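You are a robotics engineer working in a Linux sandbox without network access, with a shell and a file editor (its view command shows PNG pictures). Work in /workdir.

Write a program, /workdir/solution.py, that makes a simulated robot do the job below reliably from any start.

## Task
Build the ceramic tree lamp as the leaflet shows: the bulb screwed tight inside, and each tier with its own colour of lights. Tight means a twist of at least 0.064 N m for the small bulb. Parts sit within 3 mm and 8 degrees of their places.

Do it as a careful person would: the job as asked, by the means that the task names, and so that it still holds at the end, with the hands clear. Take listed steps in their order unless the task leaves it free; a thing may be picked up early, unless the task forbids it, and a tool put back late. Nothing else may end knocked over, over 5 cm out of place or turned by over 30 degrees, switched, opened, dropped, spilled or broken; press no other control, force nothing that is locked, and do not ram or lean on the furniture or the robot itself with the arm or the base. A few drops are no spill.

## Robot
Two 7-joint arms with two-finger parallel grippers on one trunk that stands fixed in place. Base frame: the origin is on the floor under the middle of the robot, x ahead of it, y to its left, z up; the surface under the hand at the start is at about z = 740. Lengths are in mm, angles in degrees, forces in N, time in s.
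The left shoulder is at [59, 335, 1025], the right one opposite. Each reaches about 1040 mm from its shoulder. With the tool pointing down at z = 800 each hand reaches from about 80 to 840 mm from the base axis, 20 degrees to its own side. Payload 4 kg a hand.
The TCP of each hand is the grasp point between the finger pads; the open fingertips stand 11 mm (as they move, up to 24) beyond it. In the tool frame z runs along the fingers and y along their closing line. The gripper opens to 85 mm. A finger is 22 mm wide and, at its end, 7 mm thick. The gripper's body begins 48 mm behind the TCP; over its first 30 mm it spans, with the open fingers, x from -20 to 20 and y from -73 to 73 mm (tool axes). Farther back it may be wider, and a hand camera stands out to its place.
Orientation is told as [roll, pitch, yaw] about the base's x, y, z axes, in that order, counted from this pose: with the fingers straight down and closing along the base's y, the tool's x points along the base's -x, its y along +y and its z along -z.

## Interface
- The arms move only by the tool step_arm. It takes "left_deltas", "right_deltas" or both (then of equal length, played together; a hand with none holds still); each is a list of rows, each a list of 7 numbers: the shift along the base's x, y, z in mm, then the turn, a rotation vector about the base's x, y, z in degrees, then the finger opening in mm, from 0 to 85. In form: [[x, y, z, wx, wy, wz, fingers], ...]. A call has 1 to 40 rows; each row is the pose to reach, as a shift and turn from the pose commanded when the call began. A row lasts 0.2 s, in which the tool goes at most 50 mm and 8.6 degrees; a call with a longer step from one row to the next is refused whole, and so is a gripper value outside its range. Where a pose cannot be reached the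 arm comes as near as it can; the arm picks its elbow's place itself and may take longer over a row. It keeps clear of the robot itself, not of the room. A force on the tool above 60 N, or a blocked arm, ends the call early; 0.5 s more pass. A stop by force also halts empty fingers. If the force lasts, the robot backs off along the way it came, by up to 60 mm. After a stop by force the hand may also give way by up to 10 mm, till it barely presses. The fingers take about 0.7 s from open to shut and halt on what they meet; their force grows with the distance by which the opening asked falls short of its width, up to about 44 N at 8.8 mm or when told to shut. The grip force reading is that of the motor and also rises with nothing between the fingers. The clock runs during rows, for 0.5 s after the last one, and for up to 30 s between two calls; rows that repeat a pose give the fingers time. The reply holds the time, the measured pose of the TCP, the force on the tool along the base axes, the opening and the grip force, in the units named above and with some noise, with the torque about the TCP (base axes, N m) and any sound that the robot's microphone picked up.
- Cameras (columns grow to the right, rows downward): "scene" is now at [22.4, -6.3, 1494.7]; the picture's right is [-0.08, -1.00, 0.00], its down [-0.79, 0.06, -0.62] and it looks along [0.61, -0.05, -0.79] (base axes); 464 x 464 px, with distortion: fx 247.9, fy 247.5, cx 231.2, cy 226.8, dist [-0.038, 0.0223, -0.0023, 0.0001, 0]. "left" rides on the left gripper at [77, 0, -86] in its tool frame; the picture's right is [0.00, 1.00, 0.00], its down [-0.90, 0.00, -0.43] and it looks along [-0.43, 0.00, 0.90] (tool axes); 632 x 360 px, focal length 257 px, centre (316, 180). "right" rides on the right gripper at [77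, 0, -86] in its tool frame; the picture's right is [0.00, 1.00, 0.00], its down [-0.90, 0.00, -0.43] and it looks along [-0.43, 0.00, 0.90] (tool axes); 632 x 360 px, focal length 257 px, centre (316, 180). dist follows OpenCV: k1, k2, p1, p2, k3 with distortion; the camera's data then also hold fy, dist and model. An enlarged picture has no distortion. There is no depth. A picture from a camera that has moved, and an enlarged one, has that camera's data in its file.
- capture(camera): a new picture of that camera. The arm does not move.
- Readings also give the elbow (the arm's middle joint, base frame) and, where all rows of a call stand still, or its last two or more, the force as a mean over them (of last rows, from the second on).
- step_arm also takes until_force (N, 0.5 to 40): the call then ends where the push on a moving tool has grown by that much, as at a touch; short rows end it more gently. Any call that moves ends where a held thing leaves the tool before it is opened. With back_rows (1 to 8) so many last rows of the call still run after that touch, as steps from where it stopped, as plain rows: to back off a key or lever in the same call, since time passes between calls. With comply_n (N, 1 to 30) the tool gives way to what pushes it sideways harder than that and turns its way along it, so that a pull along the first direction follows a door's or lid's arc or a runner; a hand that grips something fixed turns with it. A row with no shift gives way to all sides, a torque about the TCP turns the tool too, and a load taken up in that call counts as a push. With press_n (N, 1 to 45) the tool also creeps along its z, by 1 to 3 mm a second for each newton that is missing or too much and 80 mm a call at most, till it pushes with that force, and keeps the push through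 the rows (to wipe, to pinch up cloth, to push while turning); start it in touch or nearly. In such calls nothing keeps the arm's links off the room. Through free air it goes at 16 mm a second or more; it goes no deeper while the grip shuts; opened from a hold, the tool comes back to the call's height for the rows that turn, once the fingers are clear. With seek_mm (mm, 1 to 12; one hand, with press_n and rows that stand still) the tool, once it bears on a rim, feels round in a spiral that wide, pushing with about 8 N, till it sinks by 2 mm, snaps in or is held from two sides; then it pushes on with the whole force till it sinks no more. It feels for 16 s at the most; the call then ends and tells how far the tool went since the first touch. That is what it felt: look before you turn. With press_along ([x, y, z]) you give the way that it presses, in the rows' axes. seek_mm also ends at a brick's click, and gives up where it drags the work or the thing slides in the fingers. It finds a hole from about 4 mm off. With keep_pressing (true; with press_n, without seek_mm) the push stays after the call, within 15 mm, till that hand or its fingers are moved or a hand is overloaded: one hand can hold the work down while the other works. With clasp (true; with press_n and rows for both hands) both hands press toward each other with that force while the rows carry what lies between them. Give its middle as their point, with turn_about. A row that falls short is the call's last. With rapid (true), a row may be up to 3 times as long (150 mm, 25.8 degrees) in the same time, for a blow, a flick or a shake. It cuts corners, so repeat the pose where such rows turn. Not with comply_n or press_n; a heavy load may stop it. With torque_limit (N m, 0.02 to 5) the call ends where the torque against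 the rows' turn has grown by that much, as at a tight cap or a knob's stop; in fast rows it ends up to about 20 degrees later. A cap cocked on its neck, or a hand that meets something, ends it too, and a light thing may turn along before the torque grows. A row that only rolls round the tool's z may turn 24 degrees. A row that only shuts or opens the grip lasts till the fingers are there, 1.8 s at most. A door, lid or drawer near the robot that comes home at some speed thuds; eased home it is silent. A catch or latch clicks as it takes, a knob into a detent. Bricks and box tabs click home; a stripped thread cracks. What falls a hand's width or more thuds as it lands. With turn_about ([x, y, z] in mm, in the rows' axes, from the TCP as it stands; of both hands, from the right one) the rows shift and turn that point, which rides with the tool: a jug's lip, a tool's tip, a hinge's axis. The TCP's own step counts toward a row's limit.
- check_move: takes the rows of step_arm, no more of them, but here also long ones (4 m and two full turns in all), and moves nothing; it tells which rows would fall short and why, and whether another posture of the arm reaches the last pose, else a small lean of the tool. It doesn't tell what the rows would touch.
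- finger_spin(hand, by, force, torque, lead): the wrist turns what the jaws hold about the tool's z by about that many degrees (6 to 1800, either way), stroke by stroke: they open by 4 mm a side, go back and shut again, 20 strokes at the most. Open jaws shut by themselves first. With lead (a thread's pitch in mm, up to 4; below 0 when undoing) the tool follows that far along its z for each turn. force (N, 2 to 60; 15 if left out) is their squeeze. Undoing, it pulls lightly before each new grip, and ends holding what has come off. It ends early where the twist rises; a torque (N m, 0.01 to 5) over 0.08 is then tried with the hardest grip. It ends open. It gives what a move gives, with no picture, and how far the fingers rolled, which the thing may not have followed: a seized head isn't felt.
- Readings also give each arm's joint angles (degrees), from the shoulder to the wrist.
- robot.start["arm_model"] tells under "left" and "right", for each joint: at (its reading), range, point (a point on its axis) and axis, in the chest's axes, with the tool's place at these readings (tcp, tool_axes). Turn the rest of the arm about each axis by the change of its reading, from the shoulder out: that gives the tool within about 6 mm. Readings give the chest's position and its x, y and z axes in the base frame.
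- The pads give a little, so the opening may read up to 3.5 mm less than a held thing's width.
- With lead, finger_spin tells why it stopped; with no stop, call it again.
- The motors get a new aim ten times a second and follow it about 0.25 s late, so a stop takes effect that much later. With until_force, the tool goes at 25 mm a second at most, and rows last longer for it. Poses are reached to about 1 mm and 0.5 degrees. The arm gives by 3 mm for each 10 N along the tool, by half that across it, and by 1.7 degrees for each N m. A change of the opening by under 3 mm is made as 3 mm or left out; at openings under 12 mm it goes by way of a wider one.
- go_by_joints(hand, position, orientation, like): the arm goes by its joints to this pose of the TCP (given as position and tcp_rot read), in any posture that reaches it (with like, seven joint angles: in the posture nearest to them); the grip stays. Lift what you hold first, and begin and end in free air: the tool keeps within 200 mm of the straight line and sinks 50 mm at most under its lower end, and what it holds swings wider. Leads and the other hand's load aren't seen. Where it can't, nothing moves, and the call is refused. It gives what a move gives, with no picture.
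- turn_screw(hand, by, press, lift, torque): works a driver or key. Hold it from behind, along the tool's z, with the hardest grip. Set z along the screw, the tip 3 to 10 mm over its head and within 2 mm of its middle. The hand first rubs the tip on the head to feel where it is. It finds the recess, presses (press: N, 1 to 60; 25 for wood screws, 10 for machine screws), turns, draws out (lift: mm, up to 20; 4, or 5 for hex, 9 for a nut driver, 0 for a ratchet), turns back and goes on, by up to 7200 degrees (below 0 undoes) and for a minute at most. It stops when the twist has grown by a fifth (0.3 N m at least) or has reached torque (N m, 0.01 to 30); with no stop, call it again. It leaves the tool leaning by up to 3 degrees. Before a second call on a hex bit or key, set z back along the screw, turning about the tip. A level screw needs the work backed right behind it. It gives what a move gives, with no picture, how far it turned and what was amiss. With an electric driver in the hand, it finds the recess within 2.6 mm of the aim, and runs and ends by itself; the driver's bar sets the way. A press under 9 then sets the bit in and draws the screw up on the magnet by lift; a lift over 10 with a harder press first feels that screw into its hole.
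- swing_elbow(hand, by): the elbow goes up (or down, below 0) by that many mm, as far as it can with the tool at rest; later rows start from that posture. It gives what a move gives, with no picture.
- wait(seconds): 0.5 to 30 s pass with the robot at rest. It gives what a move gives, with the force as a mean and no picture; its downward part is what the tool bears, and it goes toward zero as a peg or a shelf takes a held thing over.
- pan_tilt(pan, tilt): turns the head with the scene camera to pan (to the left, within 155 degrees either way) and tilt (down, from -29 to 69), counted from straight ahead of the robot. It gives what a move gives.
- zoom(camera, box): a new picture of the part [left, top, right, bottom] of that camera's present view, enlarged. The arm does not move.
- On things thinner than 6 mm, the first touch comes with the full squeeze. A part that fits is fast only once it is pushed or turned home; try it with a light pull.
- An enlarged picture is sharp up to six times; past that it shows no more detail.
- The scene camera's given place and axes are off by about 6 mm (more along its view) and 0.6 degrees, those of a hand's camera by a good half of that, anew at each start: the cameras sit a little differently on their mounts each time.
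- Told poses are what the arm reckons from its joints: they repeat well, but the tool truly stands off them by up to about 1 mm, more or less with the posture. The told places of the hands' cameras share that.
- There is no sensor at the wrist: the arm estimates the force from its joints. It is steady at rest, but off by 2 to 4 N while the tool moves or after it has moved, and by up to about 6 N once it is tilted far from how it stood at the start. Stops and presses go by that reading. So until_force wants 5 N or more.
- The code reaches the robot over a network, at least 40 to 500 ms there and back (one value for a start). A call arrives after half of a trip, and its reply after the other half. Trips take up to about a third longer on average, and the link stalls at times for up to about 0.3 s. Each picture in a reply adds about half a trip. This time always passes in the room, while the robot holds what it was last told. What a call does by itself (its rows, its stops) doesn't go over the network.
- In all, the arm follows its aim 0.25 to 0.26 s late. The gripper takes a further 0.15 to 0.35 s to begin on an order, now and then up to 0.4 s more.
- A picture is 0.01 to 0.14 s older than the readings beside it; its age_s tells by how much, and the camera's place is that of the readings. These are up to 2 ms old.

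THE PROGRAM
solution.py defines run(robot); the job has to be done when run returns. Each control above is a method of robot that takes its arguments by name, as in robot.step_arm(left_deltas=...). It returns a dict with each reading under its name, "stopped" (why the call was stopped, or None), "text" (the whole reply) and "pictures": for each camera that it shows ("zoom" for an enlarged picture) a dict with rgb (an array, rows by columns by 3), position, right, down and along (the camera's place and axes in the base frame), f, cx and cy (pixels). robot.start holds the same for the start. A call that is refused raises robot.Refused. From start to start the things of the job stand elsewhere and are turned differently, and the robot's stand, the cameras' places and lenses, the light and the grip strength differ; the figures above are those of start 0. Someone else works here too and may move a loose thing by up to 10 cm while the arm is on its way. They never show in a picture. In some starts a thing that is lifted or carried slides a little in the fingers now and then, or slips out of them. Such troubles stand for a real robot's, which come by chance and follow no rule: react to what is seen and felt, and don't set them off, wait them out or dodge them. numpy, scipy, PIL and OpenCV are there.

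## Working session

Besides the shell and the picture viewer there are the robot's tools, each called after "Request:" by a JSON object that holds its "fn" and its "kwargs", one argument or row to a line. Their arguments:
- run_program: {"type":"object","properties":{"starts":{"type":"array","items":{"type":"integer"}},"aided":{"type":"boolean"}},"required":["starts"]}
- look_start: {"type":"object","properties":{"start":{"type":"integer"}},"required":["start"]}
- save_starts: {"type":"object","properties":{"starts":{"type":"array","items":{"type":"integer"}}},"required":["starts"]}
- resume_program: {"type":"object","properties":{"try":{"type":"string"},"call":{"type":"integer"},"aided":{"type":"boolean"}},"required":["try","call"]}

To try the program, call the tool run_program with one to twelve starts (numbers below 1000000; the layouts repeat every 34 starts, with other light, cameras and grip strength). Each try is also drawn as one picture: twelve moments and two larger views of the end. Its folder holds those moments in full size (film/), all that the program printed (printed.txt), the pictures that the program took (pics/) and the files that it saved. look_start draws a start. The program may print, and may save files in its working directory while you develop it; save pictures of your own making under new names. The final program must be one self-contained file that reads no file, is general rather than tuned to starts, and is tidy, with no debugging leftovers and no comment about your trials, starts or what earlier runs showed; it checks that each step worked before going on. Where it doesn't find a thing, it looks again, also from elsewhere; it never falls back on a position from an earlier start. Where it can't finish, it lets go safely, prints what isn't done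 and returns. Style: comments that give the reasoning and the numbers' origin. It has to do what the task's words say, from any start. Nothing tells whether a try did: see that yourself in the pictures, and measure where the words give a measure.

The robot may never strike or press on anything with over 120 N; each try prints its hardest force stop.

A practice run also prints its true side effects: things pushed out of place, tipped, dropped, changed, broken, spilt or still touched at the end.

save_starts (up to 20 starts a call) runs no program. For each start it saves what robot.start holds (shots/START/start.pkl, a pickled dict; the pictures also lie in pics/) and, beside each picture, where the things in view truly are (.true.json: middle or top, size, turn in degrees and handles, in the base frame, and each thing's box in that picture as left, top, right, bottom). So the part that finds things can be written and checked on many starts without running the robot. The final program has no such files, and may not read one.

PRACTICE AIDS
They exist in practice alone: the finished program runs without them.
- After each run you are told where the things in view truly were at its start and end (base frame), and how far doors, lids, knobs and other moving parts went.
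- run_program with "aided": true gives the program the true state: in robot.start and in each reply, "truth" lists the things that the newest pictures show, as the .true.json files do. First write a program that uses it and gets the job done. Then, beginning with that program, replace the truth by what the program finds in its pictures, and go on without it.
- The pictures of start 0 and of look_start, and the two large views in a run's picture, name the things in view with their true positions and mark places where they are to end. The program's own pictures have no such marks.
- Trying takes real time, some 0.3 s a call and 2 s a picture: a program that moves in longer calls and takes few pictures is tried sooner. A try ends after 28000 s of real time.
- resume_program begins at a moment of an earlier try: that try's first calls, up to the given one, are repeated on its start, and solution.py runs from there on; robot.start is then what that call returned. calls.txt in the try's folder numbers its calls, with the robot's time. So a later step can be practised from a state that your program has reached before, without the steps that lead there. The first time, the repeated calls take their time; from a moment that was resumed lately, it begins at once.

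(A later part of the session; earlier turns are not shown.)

```bash
cd /workdir; ls; ls runs | tail -20; python3 dev/sum.py 025 12; wc -l dev/src/*
```

```text
__pycache__
dev
pics
runs
shots
solution.py
start0
020_start11
020_start2
020_start9
021_start9
022_start3
022_start9
023_start1
023_start11
023_start2
023_start9
024_start215
024_start219
024_start230
024_start233
025_start215
025_start219
025_start230
025_start238
025_start243
025_start246
025_start215 BUILT   982 END real 574.21 cpu 93.77 stopovers 2 cal ['0.09']
     bulb@47 #6 hover 0.74 [0.0 0.8 0.5] [0.0 2.0 0.0] 22.10
     bulb@47 Trying again: the grip on the bulb has to be chosen anew.
     bulb@71 #15 gripped 0.49 [0.1 -0.0 0.0] [0.0 0.0 0
     red@171 Trying again: the left arm stopped: out of reach.
     red@171 Trying again: the left arm stopped: out of reach.
     red@232 Trying again: the red light does not go home.
     medium@266 Trying again: something has been moved near the medium tier.
     star@538 #135 hover 0.66 [-2.1 0.2 -1.3] [0.0 3.5 0.0] 12.00
025_start219 NOT BUILT  1334 END real 768.97 cpu 193.06 stopovers 2 cal ['0.10', '0.12']
     bulb@74 take bulb left 10.35 [46.0 -16.0] [659.1 19.2 766.7] 2
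       352 left_position: [848.2, 54.4, 814.2] | left_tcp_rot: [0.0, 31.9, 130.7] | left_ft_force: [0.3, 0.1, 0.0] | left_wrist_torque: [-0.25, -0.02, -0.13] | left_grip_width: 56.4 | left_grasp_force: 0.0 | left hand out of reach, approached as far as the arm can: row 9 (row 9: joint 1 at its end (1 is at the shoulder); short by 4.0 mm and 0.0 degrees) | left joints allow a turn about the tool's z of: [150.0, -190.0]
     large@110 Trying again: the fingers met something on their way to the large tier.
       383 left_position: [847.9, 56.0, 816.6] | left_tcp_rot: [-0.2, -31.8, -48.8] | left_ft_force: [-0.7, 0.0, -0.5] | left_wrist_torque: [-0.27, -0.15, -0.14] | left_grip_width: 56.4 | left_grasp_force: 0.0 | left hand out of reach, approached as far as the arm can: row 8 (row 8: joint 1 at its end (1 is at the shoulder); short by 4.0 mm and 0.0 degrees) | left joints allow a turn about the tool's z of: [330.0, -10.0]
     large@133 Trying again: the fingers met something on their way to the large tier.
     red@199 #29 gripped 0.35 [-2.6 1.4 0.0] [0.0 0.0 0
     red@245 Trying again: the left arm stopped: out of reach.
     red@260 Trying again: the left arm stopped: out of reach.
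     red@260 feel 1.7 0.0 0.0 9.91
     red@260 feel -1.7 0.0 0.0 10.01
     red@260 feel 0.9 1.5 0.0 9.81
     red@260 feel -0.9 -1.5 0.0 0.91
025_start230 NOT BUILT  2873 END real 2136.94 cpu 837.57 stopovers 2 cal ['0.14', '0.16']
     bulb@70 feel 0.0 0.0 0.0 -0.16
     bulb@70 Trying again: the grip on the bulb has to be chosen anew.
     bulb@96 Trying again: the grip on the bulb has to be chosen anew.
     bulb@114 take bulb right 10.80 [-118.6 -16.0] [594.0 -292.3 766
     bulb@114 Trying again: the grip on the bulb has to be chosen anew.
     bulb@118 Trying again: the grip on the bulb has to be chosen anew.
     bulb@133 #23 gripped 0.11 [1.9 -0.4 0.0] [0.0 0.0 0
     bulb@133 #24 hover 0.31 [6.4 -0.7 2.3] [-0.0 -10.5 0.0] 21.20
     bulb@133 #26 hover 0.11 [0.0 -0.2 -9.5] [0.0 0.0 0.0] 21.20
     bulb@133 feel 0.0 0.0 0.0 -8.74
     bulb@133 Trying again: nothing bears the bulb in its place.
     bulb@174 #27 hover 0.18 [0.0 -1.1 -1.7] [0.0 0.0 0.0] 21.20
025_start238 BUILT  1044 END real 643.80 cpu 145.18 stopovers 2 cal ['0.14', '0.09']
     bulb@47 take bulb right 10.76 [118.2 -24.0] [550.0 47.3 766.8]
     bulb@47 #6 hover 0.49 [0.0 0.0 -0.4] [0.0 0.0 0.0] 59.10
     bulb@47 Trying again: the grip on the bulb has to be chosen anew.
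     bulb@70 take bulb right 9.44 [-47.0 32.0] [467.0 -246.8 769.9]
     red@196 Trying again: something has been moved near the red light.
     yellow@329 #75 placed 0.55 0.60 [-0.1 -0.8 0.0] [0.0 -0.5 0.0]
     yellow@356 #79 gripped 0.49 [-1.1 -1.0 0.0] [0.0 0.0
     tip@515 #124 gripped 0 [0.0 0.0 0.0] [0.0 0.0 0.0]
     tip@515 #125 hover 0 [0.0 0.0 0.0] [0.0 0.0 0.0] 17.80
025_start243 BUILT   888 END real 534.85 cpu 87.10 stopovers 2 cal ['0.08', '0.10']
     bulb@47 take bulb left 21.40 [-121.7 32.0] [667.6 58.6 765.6] 
     yellow@331 #75 gripped 0.45 [-0.7 -0.7 0.0] [0.0 0.0
     yellow@331 #76 hover 0.80 [0.7 -0.2 -0.6] [-0.0 -2.0 -0.0] 12.40
     blue@399 Trying again: something has been moved near the blue light.
025_start246 NOT BUILT    90 END real 827.12 cpu 587.58 stopovers 0 cal ['0.10']
     bulb@47 Trying again: no hand can bring the bulb to its place.
     bulb@57 Trying again: no hand can bring the bulb to its place.
     bulb@67 Trying again: no hand can bring the bulb to its place.
     bulb@77 Trying again: no hand can bring the bulb to its place.
     bulb@87 Trying again: no hand can bring the bulb to its place.
     bulb@97 Trying again: no hand can bring the bulb to its place.
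     bulb@107 Trying again: no hand can bring the bulb to its place.
     bulb@117 Given up: no hand can bring the bulb to its place.  Not on the lamp: bulb, large tier, red light, red light, red light, red light,
   115 dev/src/a_head.py
   264 dev/src/b_view.py
   202 dev/src/c_arm.py
   117 dev/src/d_parts.py
   223 dev/src/e_find.py
    77 dev/src/f_room.py
   259 dev/src/g_bench.py
   131 dev/src/h_plan.py
   129 dev/src/i_hands.py
   182 dev/src/j_put.py
   267 dev/src/k_build.py
  1966 total
```

```bash
cd /workdir/dev/src; cat a_head.py c_arm.py
```

```text
"""Builds the ceramic tree lamp.  Lengths are in mm, angles in degrees, forces in N."""
import collections
import contextlib
import functools
import itertools
import math

import cv2
import numpy as np
from scipy.optimize import least_squares
from scipy.spatial import ConvexHull, KDTree
from scipy.spatial.distance import cdist
from scipy.spatial.transform import Rotation

TABLE = 740.0                       # height of the table top, from the task
UP = np.array([0.0, 0.0, 1.0])


class Trouble(Exception):
    """A step did not work out."""


class NoWay(Trouble):
    """No free way was found; nothing has moved."""


class Stuck(Trouble):
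    """A part does not go home."""


# ---------------------------------------------------------------- geometry

def about(axis, angle):
    """The matrix of a turn about one of the axes 'x', 'y', 'z'."""
    c, s = math.cos(math.radians(angle)), math.sin(math.radians(angle))
    return np.array({'x': [[1, 0, 0], [0, c, -s], [0, s, c]],
                     'y': [[c, 0, s], [0, 1, 0], [-s, 0, c]],
                     'z': [[c, -s, 0], [s, c, 0], [0, 0, 1]]}[axis])


def turned(vector):
    return Rotation.from_rotvec(vector, degrees=True).as_matrix()


def wrap(angle, period=360.0):
    return (angle + period / 2) % period - period / 2


def bearing(v):
    return math.degrees(math.atan2(v[1], v[0]))


def heading(angle):
    return about('z', angle)[:, 0]


def norm(v):
    return float(np.linalg.norm(v))


def unit(v):
    return v / max(norm(v), 1e-9)


def angle_between(a, b):
    return math.degrees(math.acos(min(1.0, max(-1.0, float(unit(a) @ unit(b))))))


def circle(radius, z=0.0, count=24, x=0.0, y=0.0):
    a = np.linspace(0, 2 * np.pi, count, endpoint=False)
    return np.c_[x + radius * np.cos(a), y + radius * np.sin(a), np.full(count, float(z))]


class Frame:
    """A place p and axes R (as columns); frame(points) maps points out of the frame."""

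    def __init__(self, p=(0, 0, 0), R=None):
        self.p = np.array(p, float)
        self.R = np.eye(3) if R is None else np.array(R, float)

    def __call__(self, points):
        return np.asarray(points, float) @ self.R.T + self.p

    def __mul__(self, other):
        return Frame(self(other.p), self.R @ other.R)

    def inverse(self):
        return Frame(-self.R.T @ self.p, self.R.T)

    def shifted(self, by):
        return Frame(self.p + by, self.R)

    @property
    def yaw(self):
        return bearing(self.R[:, 0])

    @property
    def tilt(self):
        return angle_between(self.R[:, 2], UP)


def standing(p, yaw=0.0):
    return Frame(p, about('z', yaw))


def tool_pose(p, turn, lean=0.0):
    """A hand with level closing line.  Its camera is on the side `turn`, and the
    fingers point away from straight down by `lean` towards that side."""
    return Frame(p, about('z', turn) @ about('y', -lean) @ np.diag([1.0, -1.0, -1.0]))


def turn_and_lean(pose):
    turn = bearing(pose.R[:, 1]) + 90
    return wrap(turn), math.degrees(math.atan2(pose.R[:, 2] @ heading(turn), -pose.R[2, 2]))


# ---------------------------------------------------------------- the arms

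UPPER_ARM, FOREARM, HAND_LENGTH = 420.8, 314.4, 309.3       # from robot.start["arm_model"]
# The hand camera in the tool frame, as the task gives it (columns: right, down, along).
CAMERA = Frame([77, 0, -86], np.array([[0, 1, 0], [-0.9028, 0, -0.43], [-0.43, 0, 0.9028]]).T)
PICTURE = (632, 360)
STANDOFF = 45.0                     # the hand looks at a part from this far back along its fingers


def fingertips(opening):
    """How far the fingertips stand beyond the TCP: 11 when open, 24 when shut (57 mm links)."""
    return math.sqrt(57.2 ** 2 - (opening / 2 - 5.4) ** 2) - 32.5


@functools.cache
def hand_boxes(opening):
    """The hand as boxes in the tool frame, (low corner, high corner) each: from the task's figures and
    from pictures by the other hand.  The first six are the fingers' ends; the pads have round corners."""
    w, tip = opening / 2, fingertips(opening)
    finger = [(-11, 11, w, w + 7.5, tip - 37.5, tip - 2.5), (-8, 8, w, w + 7.5, tip - 6, tip),
              (-7.5, 7.5, w, w + 14, tip - 45, tip - 6), (-20, 20, w, w + 36, -48, tip - 39)]
    boxes = [box for x0, x1, y0, y1, z0, z1 in finger for box in ((x0, x1, y0, y1, z0, z1), (x0, x1, -y1, -y0, z0, z1))]
    boxes += [(-20, 20, -min(73, w + 42), min(73, w + 42), -100, -48),      # body
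              (-46, 46, -46, 46, -355, -85),                                # wrist
              (65, 97, -15, 15, -116, -76), (30, 70, -15, 15, -130, -95),   # camera and its bracket
              (35, 85, -47, 47, -200, -126), (-52, -30, -25, 25, -127, -83)]
    return np.array(boxes, float).reshape(-1, 3, 2).transpose(0, 2, 1)


def box_corners(boxes):
    return np.array([block(*box.T.ravel()) for box in boxes])


class Link:
    """The robot, with its newest readings."""

    def __init__(self, robot):
        self.robot = robot
        self.readings = dict(robot.start)

    def call(self, control, **arguments):
        try:
            reply = getattr(self.robot, control)(**arguments)
        except self.robot.Refused as refusal:
            raise Trouble(f'{control} was refused: {refusal}') from refusal
        self.readings.update(reply)
        return reply


class Arm:
    def __init__(self, link, side):
        self.link, self.side = link, side
        self.sign = 1 if side == 'left' else -1
        self.shoulder = np.array([59.0, 335.0 * self.sign, 1025.0])
        self.aim = self.pose                # rows count from the commanded pose
        self.grip = 85.0
        self.focal = link.robot.start['pictures'][side]['f']
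        self.fix = Frame()                  # true camera in the told one; see calibrate()
        self.white = None                   # the camera's colour cast, known once it is calibrated
        self.load = None                    # the thing in the fingers, with its pose in the tool frame

    def read(self, name):
        return np.array(self.link.readings[f'{self.side}_{name}'], float)

    @property
    def pose(self):
        turn = Rotation.from_euler('xyz', self.read('tcp_rot'), degrees=True).as_matrix()
        return Frame(self.read('position'), turn @ np.diag([-1.0, 1.0, -1.0]))

    @property
    def opening(self):
        return float(self.read('grip_width'))

    @property
    def held(self):
        return Thing(self.load.kind, self.pose * self.load.pose)

    def outward(self, p):
        return bearing(np.asarray(p)[:2] - self.shoulder[:2])

    def elbow_for(self, wrist):
        """The elbow's highest place for this place of the wrist."""
        far, way = norm(wrist - self.shoulder), unit(wrist - self.shoulder)
        along = (UPPER_ARM ** 2 - FOREARM ** 2 + far ** 2) / (2 * far)
        height = math.sqrt(max(UPPER_ARM ** 2 - along ** 2, 1.0))
        return self.shoulder + along * way + height * unit(UP - way[2] * way)

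    def slack(self, pose):
        """How far the pose is, elbow up, from the nearest limit of the arm, in degrees or
        their like; below 0 it is not to be used.  The bounds keep 10 to 20 degrees off the
        joints' ends and off the straight wrist, where the last joints would spin."""
        wrist = pose.p - HAND_LENGTH * pose.R[:, 2]
        far = norm(wrist - self.shoulder)
        stretch = min(728 - far, (far - 275) / 2, (norm((wrist - self.shoulder)[:2]) - 150) / 2)
        if stretch < 0:
            return stretch
        forearm = unit(wrist - self.elbow_for(wrist))
        elbow_axis = heading(self.outward(wrist) + 90)
        wrist_axis = unit(np.cross(forearm, pose.R[:, 2]))
        bend = angle_between(forearm, pose.R[:, 2])
        return min(stretch, 107 - bend, bend - 12, (105 - angle_between(elbow_axis, wrist_axis)) / 2,
                   155 - angle_between(wrist_axis, -pose.R[:, 1]))

    def between(self, a, b, fineness=1):
        """Poses from a to b, a row (or a part of one) apart.  The camera never swings through the side that
        faces the shoulder, where the last joint has its ends."""
        ends = []
        for pose in (a, b):
            turn, lean = turn_and_lean(pose)
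            out = self.outward(pose.p - HAND_LENGTH * pose.R[:, 2])
            ends.append(np.r_[pose.p, out + wrap(turn - out), lean])
        step = ends[1] - ends[0]
        count = max(1, math.ceil(fineness * max(norm(step[:3]) / 36, norm(step[3:]) / 7)))
        rows = [ends[0] + step * i / count for i in range(1, count)]
        return [tool_pose(r[:3], r[3], r[4]) for r in rows] + [b]

    def rows(self, poses):
        return [[*map(float, pose.p - self.aim.p),
                 *map(float, Rotation.from_matrix(pose.R @ self.aim.R.T).as_rotvec(degrees=True)),
                 float(self.grip)] for pose in poses]

    def step(self, poses, **options):
        """One call of step_arm.  Returns why it was stopped, or None."""
        reply = self.link.call('step_arm', **{self.side + '_deltas': self.rows(poses)}, **options)
        pose = self.pose
        on_aim = norm(pose.p - poses[-1].p) < 2.5 or 'out of reach' not in reply['text']
        self.aim = poses[-1] if on_aim and not reply['stopped'] and 'press_n' not in options else pose
        return reply['stopped'] or (None if on_aim else 'out of reach')

    def follow(self, poses):
        """Runs through the poses in free air, in calls that turn by less than 140 degrees."""
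        for first in range(0, len(poses), 18):
            stopped = self.step(poses[first:first + 18])
            if stopped:
                raise Trouble(f'the {self.side} arm stopped: {stopped}')

    def go(self, pose):
        self.follow(self.between(self.aim, pose))

    def line(self, pose, row):
        """Poses on the straight way to a near pose, `row` mm apart."""
        turn = Rotation.from_matrix(pose.R @ self.aim.R.T).as_rotvec(degrees=True)
        count = min(40, max(1, math.ceil(max(norm(pose.p - self.aim.p) / row, norm(turn) / 5))))
        return [Frame(self.aim.p + (pose.p - self.aim.p) * i / count, turned(turn * i / count) @ self.aim.R)
                for i in range(1, count + 1)]

    def fingers(self, opening):
        self.grip = opening
        self.step([self.aim])

    def check_grip(self):
        if self.load and self.opening < self.load.shape.width - 9:
            lost, self.load = self.load, None
            raise Trouble(f'the {lost} has slipped out')

    def back_off(self):
        self.follow(self.line(self.aim.shifted(-STANDOFF * self.aim.R[:, 2]), 8))

    def rest(self, seconds=0.5):
        self.link.call('wait', seconds=seconds)

    def raise_elbow(self):
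        """The arm lets its elbow drift; a low one would sweep the table."""
        pose = self.pose
        sunk = self.elbow_for(pose.p - HAND_LENGTH * pose.R[:, 2])[2] - self.read('elbow')[2]
        if sunk > 60:
            self.link.call('swing_elbow', hand=self.side, by=float(sunk - 15))

    def unwind(self):
        """Turns the last joint to the middle of its range, rising clear of the table."""
        model = self.link.robot.start['arm_model'][self.side]
        turn = -model['at'][6] * np.sign(model['axis'][6][2])
        start, count = self.aim, 24
        rise = max(0.0, TABLE + 340 - start.p[2])
        self.follow([Frame(start.p + UP * rise * min(1, i / 4), about('z', turn * i / count) @ start.R)
                     for i in range(1, count + 1)])

    def camera(self, pose=None):
        return (pose or self.pose) * CAMERA * self.fix

    def pose_to_see(self, target, distance, turn, lean):
        """The pose that has the target 15 degrees above the picture's middle, clear of the fingers."""
        R = tool_pose((0, 0, 0), turn, lean).R
        return Frame(target - R @ CAMERA(distance * unit(np.array([0, -0.27, 1.0]))), R)

    def look(self, points=None):
        """A picture, enlarged to these points as far as it stays sharp; without points, the whole view."""
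        box = [0, 0, *PICTURE]
        if points is not None:
            seen = self.camera().inverse()(points)
            uv = self.focal * seen[:, :2] / np.maximum(seen[:, 2:], 1) + np.array(PICTURE) / 2
            low, high = np.clip(uv.min(0), 0, PICTURE), np.clip(uv.max(0), 0, PICTURE)
            half = np.array(PICTURE) / 2 * min(1.0, max(1 / 6, *((high - low) / PICTURE)))
            middle = np.clip((low + high) / 2, half, PICTURE - half)
            box = [int(round(v)) for v in (*(middle - half), *(middle + half))]
        picture = self.link.call('zoom', camera=self.side, box=box)['pictures']['zoom']
        view = View(picture, self.fix, 1.0 if self.white is None else self.white)
        fingers = box_corners(hand_boxes(round(self.opening))[:8])
        view.paint(view.hidden, self.pose(fingers), 1, wider=0.012 * view.f)
        return view
```

```bash
cd /workdir/dev/src; cat d_parts.py f_room.py h_plan.py
```

```text
# ---------------------------------------------------------------- the parts
# All sizes were measured on the parts, in pictures of the hand cameras.  A part's frame has its
# origin at the middle of its foot and z along its axis.

def lathe(*profile, x=0.0, y=0.0):
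    """A round, convex piece from (height, radius) pairs."""
    return np.vstack([circle(radius, z, 20, x, y) for z, radius in profile])


def block(x0, x1, y0, y1, z0, z1):
    return np.array(list(itertools.product((x0, x1), (y0, y1), (z0, z1))), float)


def skin_of(pieces, spacing):
    """Points on the faces of convex pieces, about `spacing` apart."""
    points = []
    for piece in pieces:
        for corners in piece[ConvexHull(piece).simplices]:
            count = math.ceil(cdist(corners, corners).max() / spacing * 1.5)
            shares = np.array([(i, j, count - i - j) for i in range(count + 1) for j in range(count + 1 - i)])
            points.append(shares @ corners / count)
    points = np.vstack([*pieces, *points])
    return points[np.unique(np.round(points / spacing), axis=0, return_index=True)[1]]


class Shape:
    """A part's colour and convex pieces.  It is held where it is `width` wide, at the height `grip`
    on its axis, with the fingertips one of `depths` beyond that point, from any of so many `sides`.
    `fallen` is how it is turned when it lies on its side; `holes` of that `bore` show from above."""

    fallen = holes = None

    def __init__(self, colour, pieces, **measures):
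        self.colour, self.pieces = colour, pieces
        corners = np.vstack(pieces)
        self.height, self.radius = corners[:, 2].max(), np.hypot(*corners[:, :2].T).max()
        self.skin = skin_of(pieces, 3.5 if self.radius < 50 else 5)
        self.__dict__.update(measures)


def tier(skirt, waist, shoulder, collar, sockets, socket_yaw):
    """A tier from its outline's (height, radius) pairs.  The next part rests on the shoulder, round
    the square collar, which is 12 high.  The sockets' tops are at the (height, radius) given."""
    half, (rim, out) = collar / 2, sockets
    sockets = np.array([out * heading(socket_yaw + 90 * i) + rim * UP for i in range(4)])
    pieces = [lathe((0, skirt), (5, skirt), waist), lathe(waist, shoulder),
              block(-half, half, -half, half, shoulder[0], shoulder[0] + 12)]
    pieces += [lathe((5, 7.5), (rim, 7.5), x=x, y=y) for x, y, _ in sockets]
    return Shape('green', pieces, shoulder=shoulder[0], sockets=sockets, holes=sockets - CHAMFER * UP, bore=HOLE,
                 width=collar, grip=shoulder[0] + 9, depths=(7, 5, 3), sides=4)


def star_point(angle):
    """One of the star's five points, with its bevel; the star's middle is 34 above its foot."""
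    flat = np.array([r * heading(angle + a)[:2] for r, a in ((0, 0), (10.5, -36), (20.7, 0), (10.5, 36))])
    return np.array([(x, y * side, 34 + z) for size, y in ((1, 4.6), (0.91, 5.8)) for z, x in size * flat for side in (-1, 1)])


STEM = 11.0                         # length of the stems of the lights and of the star
HOLE = Bore(2.8)                    # the holes for them in the tiers,
TRAY_HOLE = Bore(3.0)               # in the tray,
CAP_HOLE = Bore(4.0, cap=8.2)       # and in the tip's white cap
SOCKET = Bore(10.0)                 # the bulb's socket
CHAMFER = 1.2                       # in a tier, such a hole's dark part begins this far below the rim
LIGHTS = ('red', 'yellow', 'blue')
TIERS = ('large', 'medium', 'small')
SHAPES = {
    'base': Shape('white', [lathe((0, 61), (20, 60.5), (34, 46)), block(-23, 23, -23, 23, 34, 46)], shoulder=34.0),
    'large': tier(76, (20, 52), (48, 34), 40, (20, 70), 0),
    'medium': tier(61, (20, 40), (46, 27), 31, (20.3, 52), 45),
    'small': tier(43, (19, 25), (44, 18), 20, (21.3, 36), 0),
    'tip': Shape('green', [lathe((0, 26.5), (3, 26.5), (31, 9.3)), lathe((31, 9), (42, 8.2))],
                 holes=np.array([42 * UP]), bore=CAP_HOLE, width=18.0, grip=37, depths=(6, 4), sides=8),
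    'star': Shape('yellow', [lathe((0, 2.3), (1, 2.5), (STEM, 2.5)), lathe((STEM, 5.7), (24, 5.7))]
                  + [star_point(72 * i) for i in range(5)], width=12.0, grip=34, depths=(8, 4), sides=2,
                  fallen=about('x', 90)),
    'bulb': Shape('white', [lathe((0, 3.3), (3, 6.3), (16.7, 6.3)),
                            lathe((16.7, 6.8), (24, 10.9), (45.5, 10.9), (56.4, 6.2), (59, 0.5))],
                  width=21.6, grip=35, depths=(8, 6, 4, 2), sides=24, fallen=about('y', -90)),
    **{colour: Shape(colour, [lathe((0, 2.3), (1, 2.5), (STEM, 2.5)),
                              lathe((10.5, 6.2), (20, 6.6), (24, 5.8), (29, 4.3), (33, 2.6), (37, 0.6))],
                     width=12.4, grip=19, depths=(5.5, 3.5, 2), sides=24, fallen=about('y', -90))
       for colour in LIGHTS},
    # The wooden tray has its origin in its top face, amid the twelve holes, and x towards the star.
    'tray': Shape(None, [block(-185, 185, -44, 44, -18, 0)]),
}
TRAY_TOP = TABLE + 18
TRAY_HOLES = np.array([(43.0 * (i - 2.5), y, 0) for i in range(6) for y in (-21.5, 21.5)])
TRAY_BULB_HOLE = np.array([-158.0, 0, 0])
TRAY_STAR_HOLE = np.array([162.0, 0, 0])
STOCK = {kind: 4 if kind in LIGHTS else 1 for kind in SHAPES if kind != 'tray'}


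class Thing:
    def __init__(self, kind, pose):
        self.kind, self.shape, self.pose = kind, SHAPES[kind], pose

    def __str__(self):
        return self.kind + (' light' if self.kind in LIGHTS else ' tier' if self.kind in TIERS else '')

    @property
    def middle(self):
        return self.pose(UP * self.shape.height / 2)

    @property
    def pieces(self):
        return [self.pose(piece) for piece in self.shape.pieces]

    @property
    def skin(self):
        return self.pose(self.shape.skin)

    @property
    def surroundings(self):
        """Points that frame the thing with some room to spare."""
        return np.vstack([self.skin + offset for offset in 8 * np.vstack([np.eye(3), -np.eye(3)])])

# ---------------------------------------------------------------- keeping clear

SPARE = np.array([0] * 6 + [6] * 8)       # kept round each of the hand's boxes; only the fingers' ends are known exactly


def lowest(pose, opening, load=None):
    """The height of the lowest point of the hand with its load."""
    hand = ((hand_boxes(round(opening)) * pose.R[2]).min(1).sum(1) + pose.p[2] - SPARE).min()
    return min(hand, (pose * load.pose)(np.vstack(load.shape.pieces))[:, 2].min()) if load else hand


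def clearance(pose, opening, points, enough, load=None):
    """The least gap between the hand, with its load, and the points or the table; `enough` at the most."""
    boxes = hand_boxes(round(opening))
    gaps = [enough, lowest(pose, opening, load) - TABLE]
    x, y, z = local = pose.R.T @ points.T - (pose.p @ pose.R)[:, None]
    for group in (slice(0, 6), slice(6, 9), slice(9, None)):            # small groups have few points near them
        low, high = boxes[group, 0].min(0) - enough - 6, boxes[group, 1].max(0) + enough + 6
        near = local[:, (z > low[2]) & (z < high[2]) & (x > low[0]) & (x < high[0]) & (abs(y) < high[1])].T[:, None]
        if len(near):
            outside = np.maximum(np.maximum(boxes[group, 0] - near, near - boxes[group, 1]), 0)
            gaps.append((np.sqrt((outside ** 2).sum(2).min(0)) - SPARE[group]).min())
    if load:
        held = pose * load.pose
        x, y, z = held.R.T @ points.T - (held.p @ held.R)[:, None]
        beside, beyond = np.sqrt(x * x + y * y) - load.shape.radius, np.maximum(-z, z - load.shape.height)
        gaps.append(math.sqrt((np.maximum(beside, 0) ** 2 + np.maximum(beyond, 0) ** 2).min()))
    return min(gaps)


def forearm_gap(arm, pose, points):
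    """The gap between the forearm, 55 in radius with its joints, and the points."""
    wrist = pose.p - HAND_LENGTH * pose.R[:, 2]
    forearm = arm.elbow_for(wrist) - wrist
    near = points[points[:, 2] > min(wrist[2], wrist[2] + forearm[2]) - 80] - wrist
    along = np.clip(near @ forearm / (forearm @ forearm), 0, 1)
    return np.linalg.norm(near - along[:, None] * forearm, axis=1).min(initial=200) - 55


def is_free(arm, pose, points, gap, slack=0.0):
    """Whether the arm reaches the pose and keeps this gap there, with its fingers and load as they are."""
    return (arm.slack(pose) >= slack and clearance(pose, arm.grip, points, gap, arm.load) >= gap
            and forearm_gap(arm, pose, points) >= 10)


def route(arm, goal, points):
    """A free way to the goal: up, across and down.  It is as low and straight as can be, so that a
    thing that slips out has not far to fall; else it bends, or passes things more closely."""
    start = arm.aim
    slack = min(-2, arm.slack(start), arm.slack(goal)) - 3

    def at_level(pose, z):
        return pose.shifted(UP * max(0, z - pose.p[2]))

    def is_open(a, b, gap):
        if norm((a.p - b.p)[:2]) + norm(a.R - b.R) < 1e-6:      # straight up or down, as tight as the end is
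            gap = clearance(min(a, b, key=lambda pose: pose.p[2]), arm.grip, points, gap + 2, arm.load) - 2
        return all(is_free(arm, pose, points, gap, slack) for pose in arm.between(a, b, 3))

    # A loose part, 60 high at the most, may have been moved into the way unseen.
    level = max(min(start.p[2], goal.p[2]),
                *(pose.p[2] + TABLE + 66 - lowest(pose, arm.grip, arm.load) for pose in (start, goal)))
    direct = arm.between(start, goal)
    turn, lean = turn_and_lean(direct[(len(direct) - 1) // 2])
    middle = (start.p + goal.p) / 2
    bends = [(0, None)] + [(0.6 * abs(far), tool_pose(middle - far * heading(arm.outward(middle)), turn, np.clip(lean, -10, 25)))
                           for far in (70, -70, 150, -150, 240)]
    bends += [(100, end.shifted(80 * heading(way))) for end in (start, goal) for way in range(0, 360, 45)]
    ways = [(rise + cost + 30 * (12 - gap), level + rise, bend, gap)
            for rise in range(0, 360, 16) for cost, bend in bends for gap in (12, 7)]
    for _, z, bend, gap in sorted(ways, key=lambda way: way[0]):
        stops = [start, *(at_level(pose, z) for pose in (start, bend, goal) if pose), goal]
        legs = [(a, b) for a, b in itertools.pairwise(stops) if norm(a.p - b.p) + norm(a.R - b.R) > 1e-6]
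        if all(is_free(arm, stop, points, gap, slack) for stop in stops[1:-1]) and all(is_open(*leg, gap) for leg in legs):
            return [pose for a, b in legs for pose in (*arm.between(a, b), b)][:-1]
    raise NoWay(f'the {arm.side} arm has no free way')

# ---------------------------------------------------------------- choosing grips and views

Plan = collections.namedtuple('Plan', 'cost arm thing grasp width spread')
# Where a part is to go: any of the poses, coming straight down by `rise`.  A part with a stem or a thread
# enters a dark hole, the mouth: (its height above the seated part's foot, its bore).
Seat = collections.namedtuple('Seat', 'poses rise mouth', defaults=(26.0, None))
LEANS = (0, 4, -4, 8, -8, 16, -16, 24, -24, 32, -32, 40, 48, 56)
SPREADS = (16.0, 8.0)               # the fingers come down this much wider than the part, if there is room
RELEASE = 9.0                       # and let go by opening this much


def upright_at(places, yaw=0.0, sides=24):
    return [standing(place, yaw + 360 * side / sides) for place in places for side in range(sides)]


def grasps(thing, lean):
    """The hand's poses that hold the part with this lean, each with the width held and a cost for
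    being shallower than the best.  A lying bulb can also be taken by its ends, out of a tight place,
    and a lying star only by its two side points."""
    pose, shape = thing.pose, thing.shape
    if pose.tilt < 20:
        ways = [(pose.yaw + 360 * side / shape.sides, shape.grip, shape.width, 0) for side in range(shape.sides)]
    else:
        along = bearing(pose.R[:, 2])
        height, width = (40.4, 40.0) if thing.kind == 'star' else (shape.grip, shape.width)
        ways = [(along + turn, height, width, 0) for turn in (0, 180)]
        if thing.kind == 'bulb':
            ways += [(along + turn, shape.height / 2, shape.height, 3) for turn in (90, 270)]
    for (turn, height, width, cost), depth in itertools.product(ways, shape.depths):
        hand = tool_pose(pose(height * UP), turn, lean)
        yield hand.shifted(hand.R[:, 2] * (depth - fingertips(width))), width, cost + (shape.depths[0] - depth) / 3


def strain(arm, poses, opening, points, leeway=0.0):
    """0 where the arm has ample reach and room in all these poses, more where either gets short, and
    infinite past the limits.  Those are drawn tight for plans, and have some leeway for what is found there."""
    slack = min(arm.slack(pose) for pose in poses)
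    if slack < -2 - 2 * leeway:
        return math.inf
    gap = math.inf
    for pose in poses:
        gap = min(gap, clearance(pose, opening, points, 6), forearm_gap(arm, pose, points) - 15)
        if gap < 0.7 - 0.6 * leeway:
            return math.inf
    return max(0, 12 - slack) / 6 + (6 - gap) / 2 + 4 * (slack < 1) + 4 * (gap < 1.5)


def in_sight(eye, targets, points):
    """Whether none of the points lies on the lines of sight to the targets, but for their last 12."""
    for target in np.atleast_2d(targets):
        way = unit(eye - target)
        along = points @ way - target @ way
        between = (along > 12) & (along < norm(eye - target))
        if (np.linalg.norm(points[between] - target - along[between, None] * way, axis=1) < 5).any():
            return False
    return True


def placing_cost(arm, kind, place, width, goal, rise, points, leeway=0.0):
    """The cost of setting a part down at the goal with the hand at `place`."""
    lean = turn_and_lean(place)[1]
    if abs(place.R[2, 1]) > 0.09 or abs(lean) > 85:
        return math.inf
    poses = [place, place.shifted(UP * rise), place.shifted(-STANDOFF * place.R[:, 2])]
    cost = strain(arm, poses, width + RELEASE, points, leeway) + abs(lean) / 16
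    if cost < math.inf and kind in LIGHTS:
        cost += 2 * (not in_sight(arm.camera(poses[1]).p, goal.p + STEM * UP, points))
        cost += arm.slack(poses[1].shifted(35 * UP)) < 0                # it can't come in over the tree
    return cost + 2 * (kind in ('star', *LIGHTS) and 12 < lean < 50)     # the part would hide its own stem


def plan_move(arms, fee, thing, seat, points, limit=math.inf, known=None):
    """The cheapest way under the limit, or None, for one hand to take the part and set it into the
    seat.  fee(arm, grasp) is an added cost; `known` keeps the costs of placing between calls."""
    best, around = Plan(limit, *[None] * 5), np.vstack([points, thing.skin])
    known = {} if known is None else known
    for lean, arm in itertools.product(LEANS, arms):
        for grasp, width, cost in grasps(thing, lean):
            cost += fee(arm, grasp) + abs(lean) / 16 + abs(wrap(turn_and_lean(grasp)[0] - arm.outward(grasp.p))) / 300
            if cost >= best.cost:
                continue
            back = -STANDOFF * grasp.R[:, 2]
            poses = [grasp, grasp.shifted(back / 2), grasp.shifted(back), grasp.shifted(30 * UP)]
            for rank, spread in enumerate(SPREADS):
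                tight = 1.5 * rank + strain(arm, poses, width + spread, points)
                if tight < 2.5:
                    break
            cost += tight
            if cost >= best.cost or clearance(grasp, width + 5, around, 1) < 1:
                continue
            hand = thing.pose.inverse() * grasp
            for goal in seat.poses:
                place = goal * hand
                key = (arm.side, *np.round(place.p), *np.round(place.R[:, 0], 1))
                if key not in known:
                    known[key] = placing_cost(arm, thing.kind, place, width, goal, seat.rise, points)
                if cost + known[key] < best.cost:
                    best = Plan(cost + known[key], arm, thing, grasp, width, spread)
    return best if best.arm else None


def vantages(arm, targets, points, distance):
    """Poses from which the hand's camera sees the targets from above, the best first."""
    middle = np.mean(targets, axis=0)
    turn = turn_and_lean(arm.aim)[0]
    options = []
    for swing, lean, far, high in itertools.product(range(-150, 180, 30), (8, 22, 36), (1, 1.3, 1.7), (0.3, 0.55)):
        R = tool_pose(middle, turn + swing, lean).R
        pose = Frame(middle - R @ CAMERA(far * distance * unit(np.array([0, -high, 1.0]))), R)
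        steep = angle_between(arm.camera(pose).p - middle, UP)
        options.append((abs(swing) / 90 + 4 * far + max(0, steep - 15) / 8 + norm(pose.p - arm.aim.p) / 300, pose))
    for _, pose in sorted(options, key=lambda option: option[0]):
        if is_free(arm, pose, points, 16):
            camera = arm.camera(pose)
            seen = camera.inverse()(targets)
            if np.all(np.abs(seen[:, :2] / seen[:, 2:]) < (1.15, 0.66)) and in_sight(camera.p, targets, points):
                yield pose


def peeps(arm, targets, points):
    """Poses near the present one, and turned alike, from which the camera sees the targets past the load."""
    axes = about('z', turn_and_lean(arm.aim)[0])
    fingers = skin_of(box_corners(hand_boxes(round(arm.opening))[:8]), 4)
    screen = np.vstack([arm.load.pose(arm.load.shape.skin), fingers])
    for shift in sorted(itertools.product((0, -20, 20, -40, 40), (0, -35, 35, -55, 55), (0, 20, 40)), key=norm)[1:]:
        pose = arm.aim.shifted(axes @ shift)
        seen = arm.camera(pose).inverse()(targets)
        if (np.all(np.abs(seen[:, :2] / seen[:, 2:]) < (1.1, 0.62)) and is_free(arm, pose, points, 12, -4)
                and in_sight(arm.camera(pose).p, targets, np.vstack([points, pose(screen)]))):
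            yield pose
```

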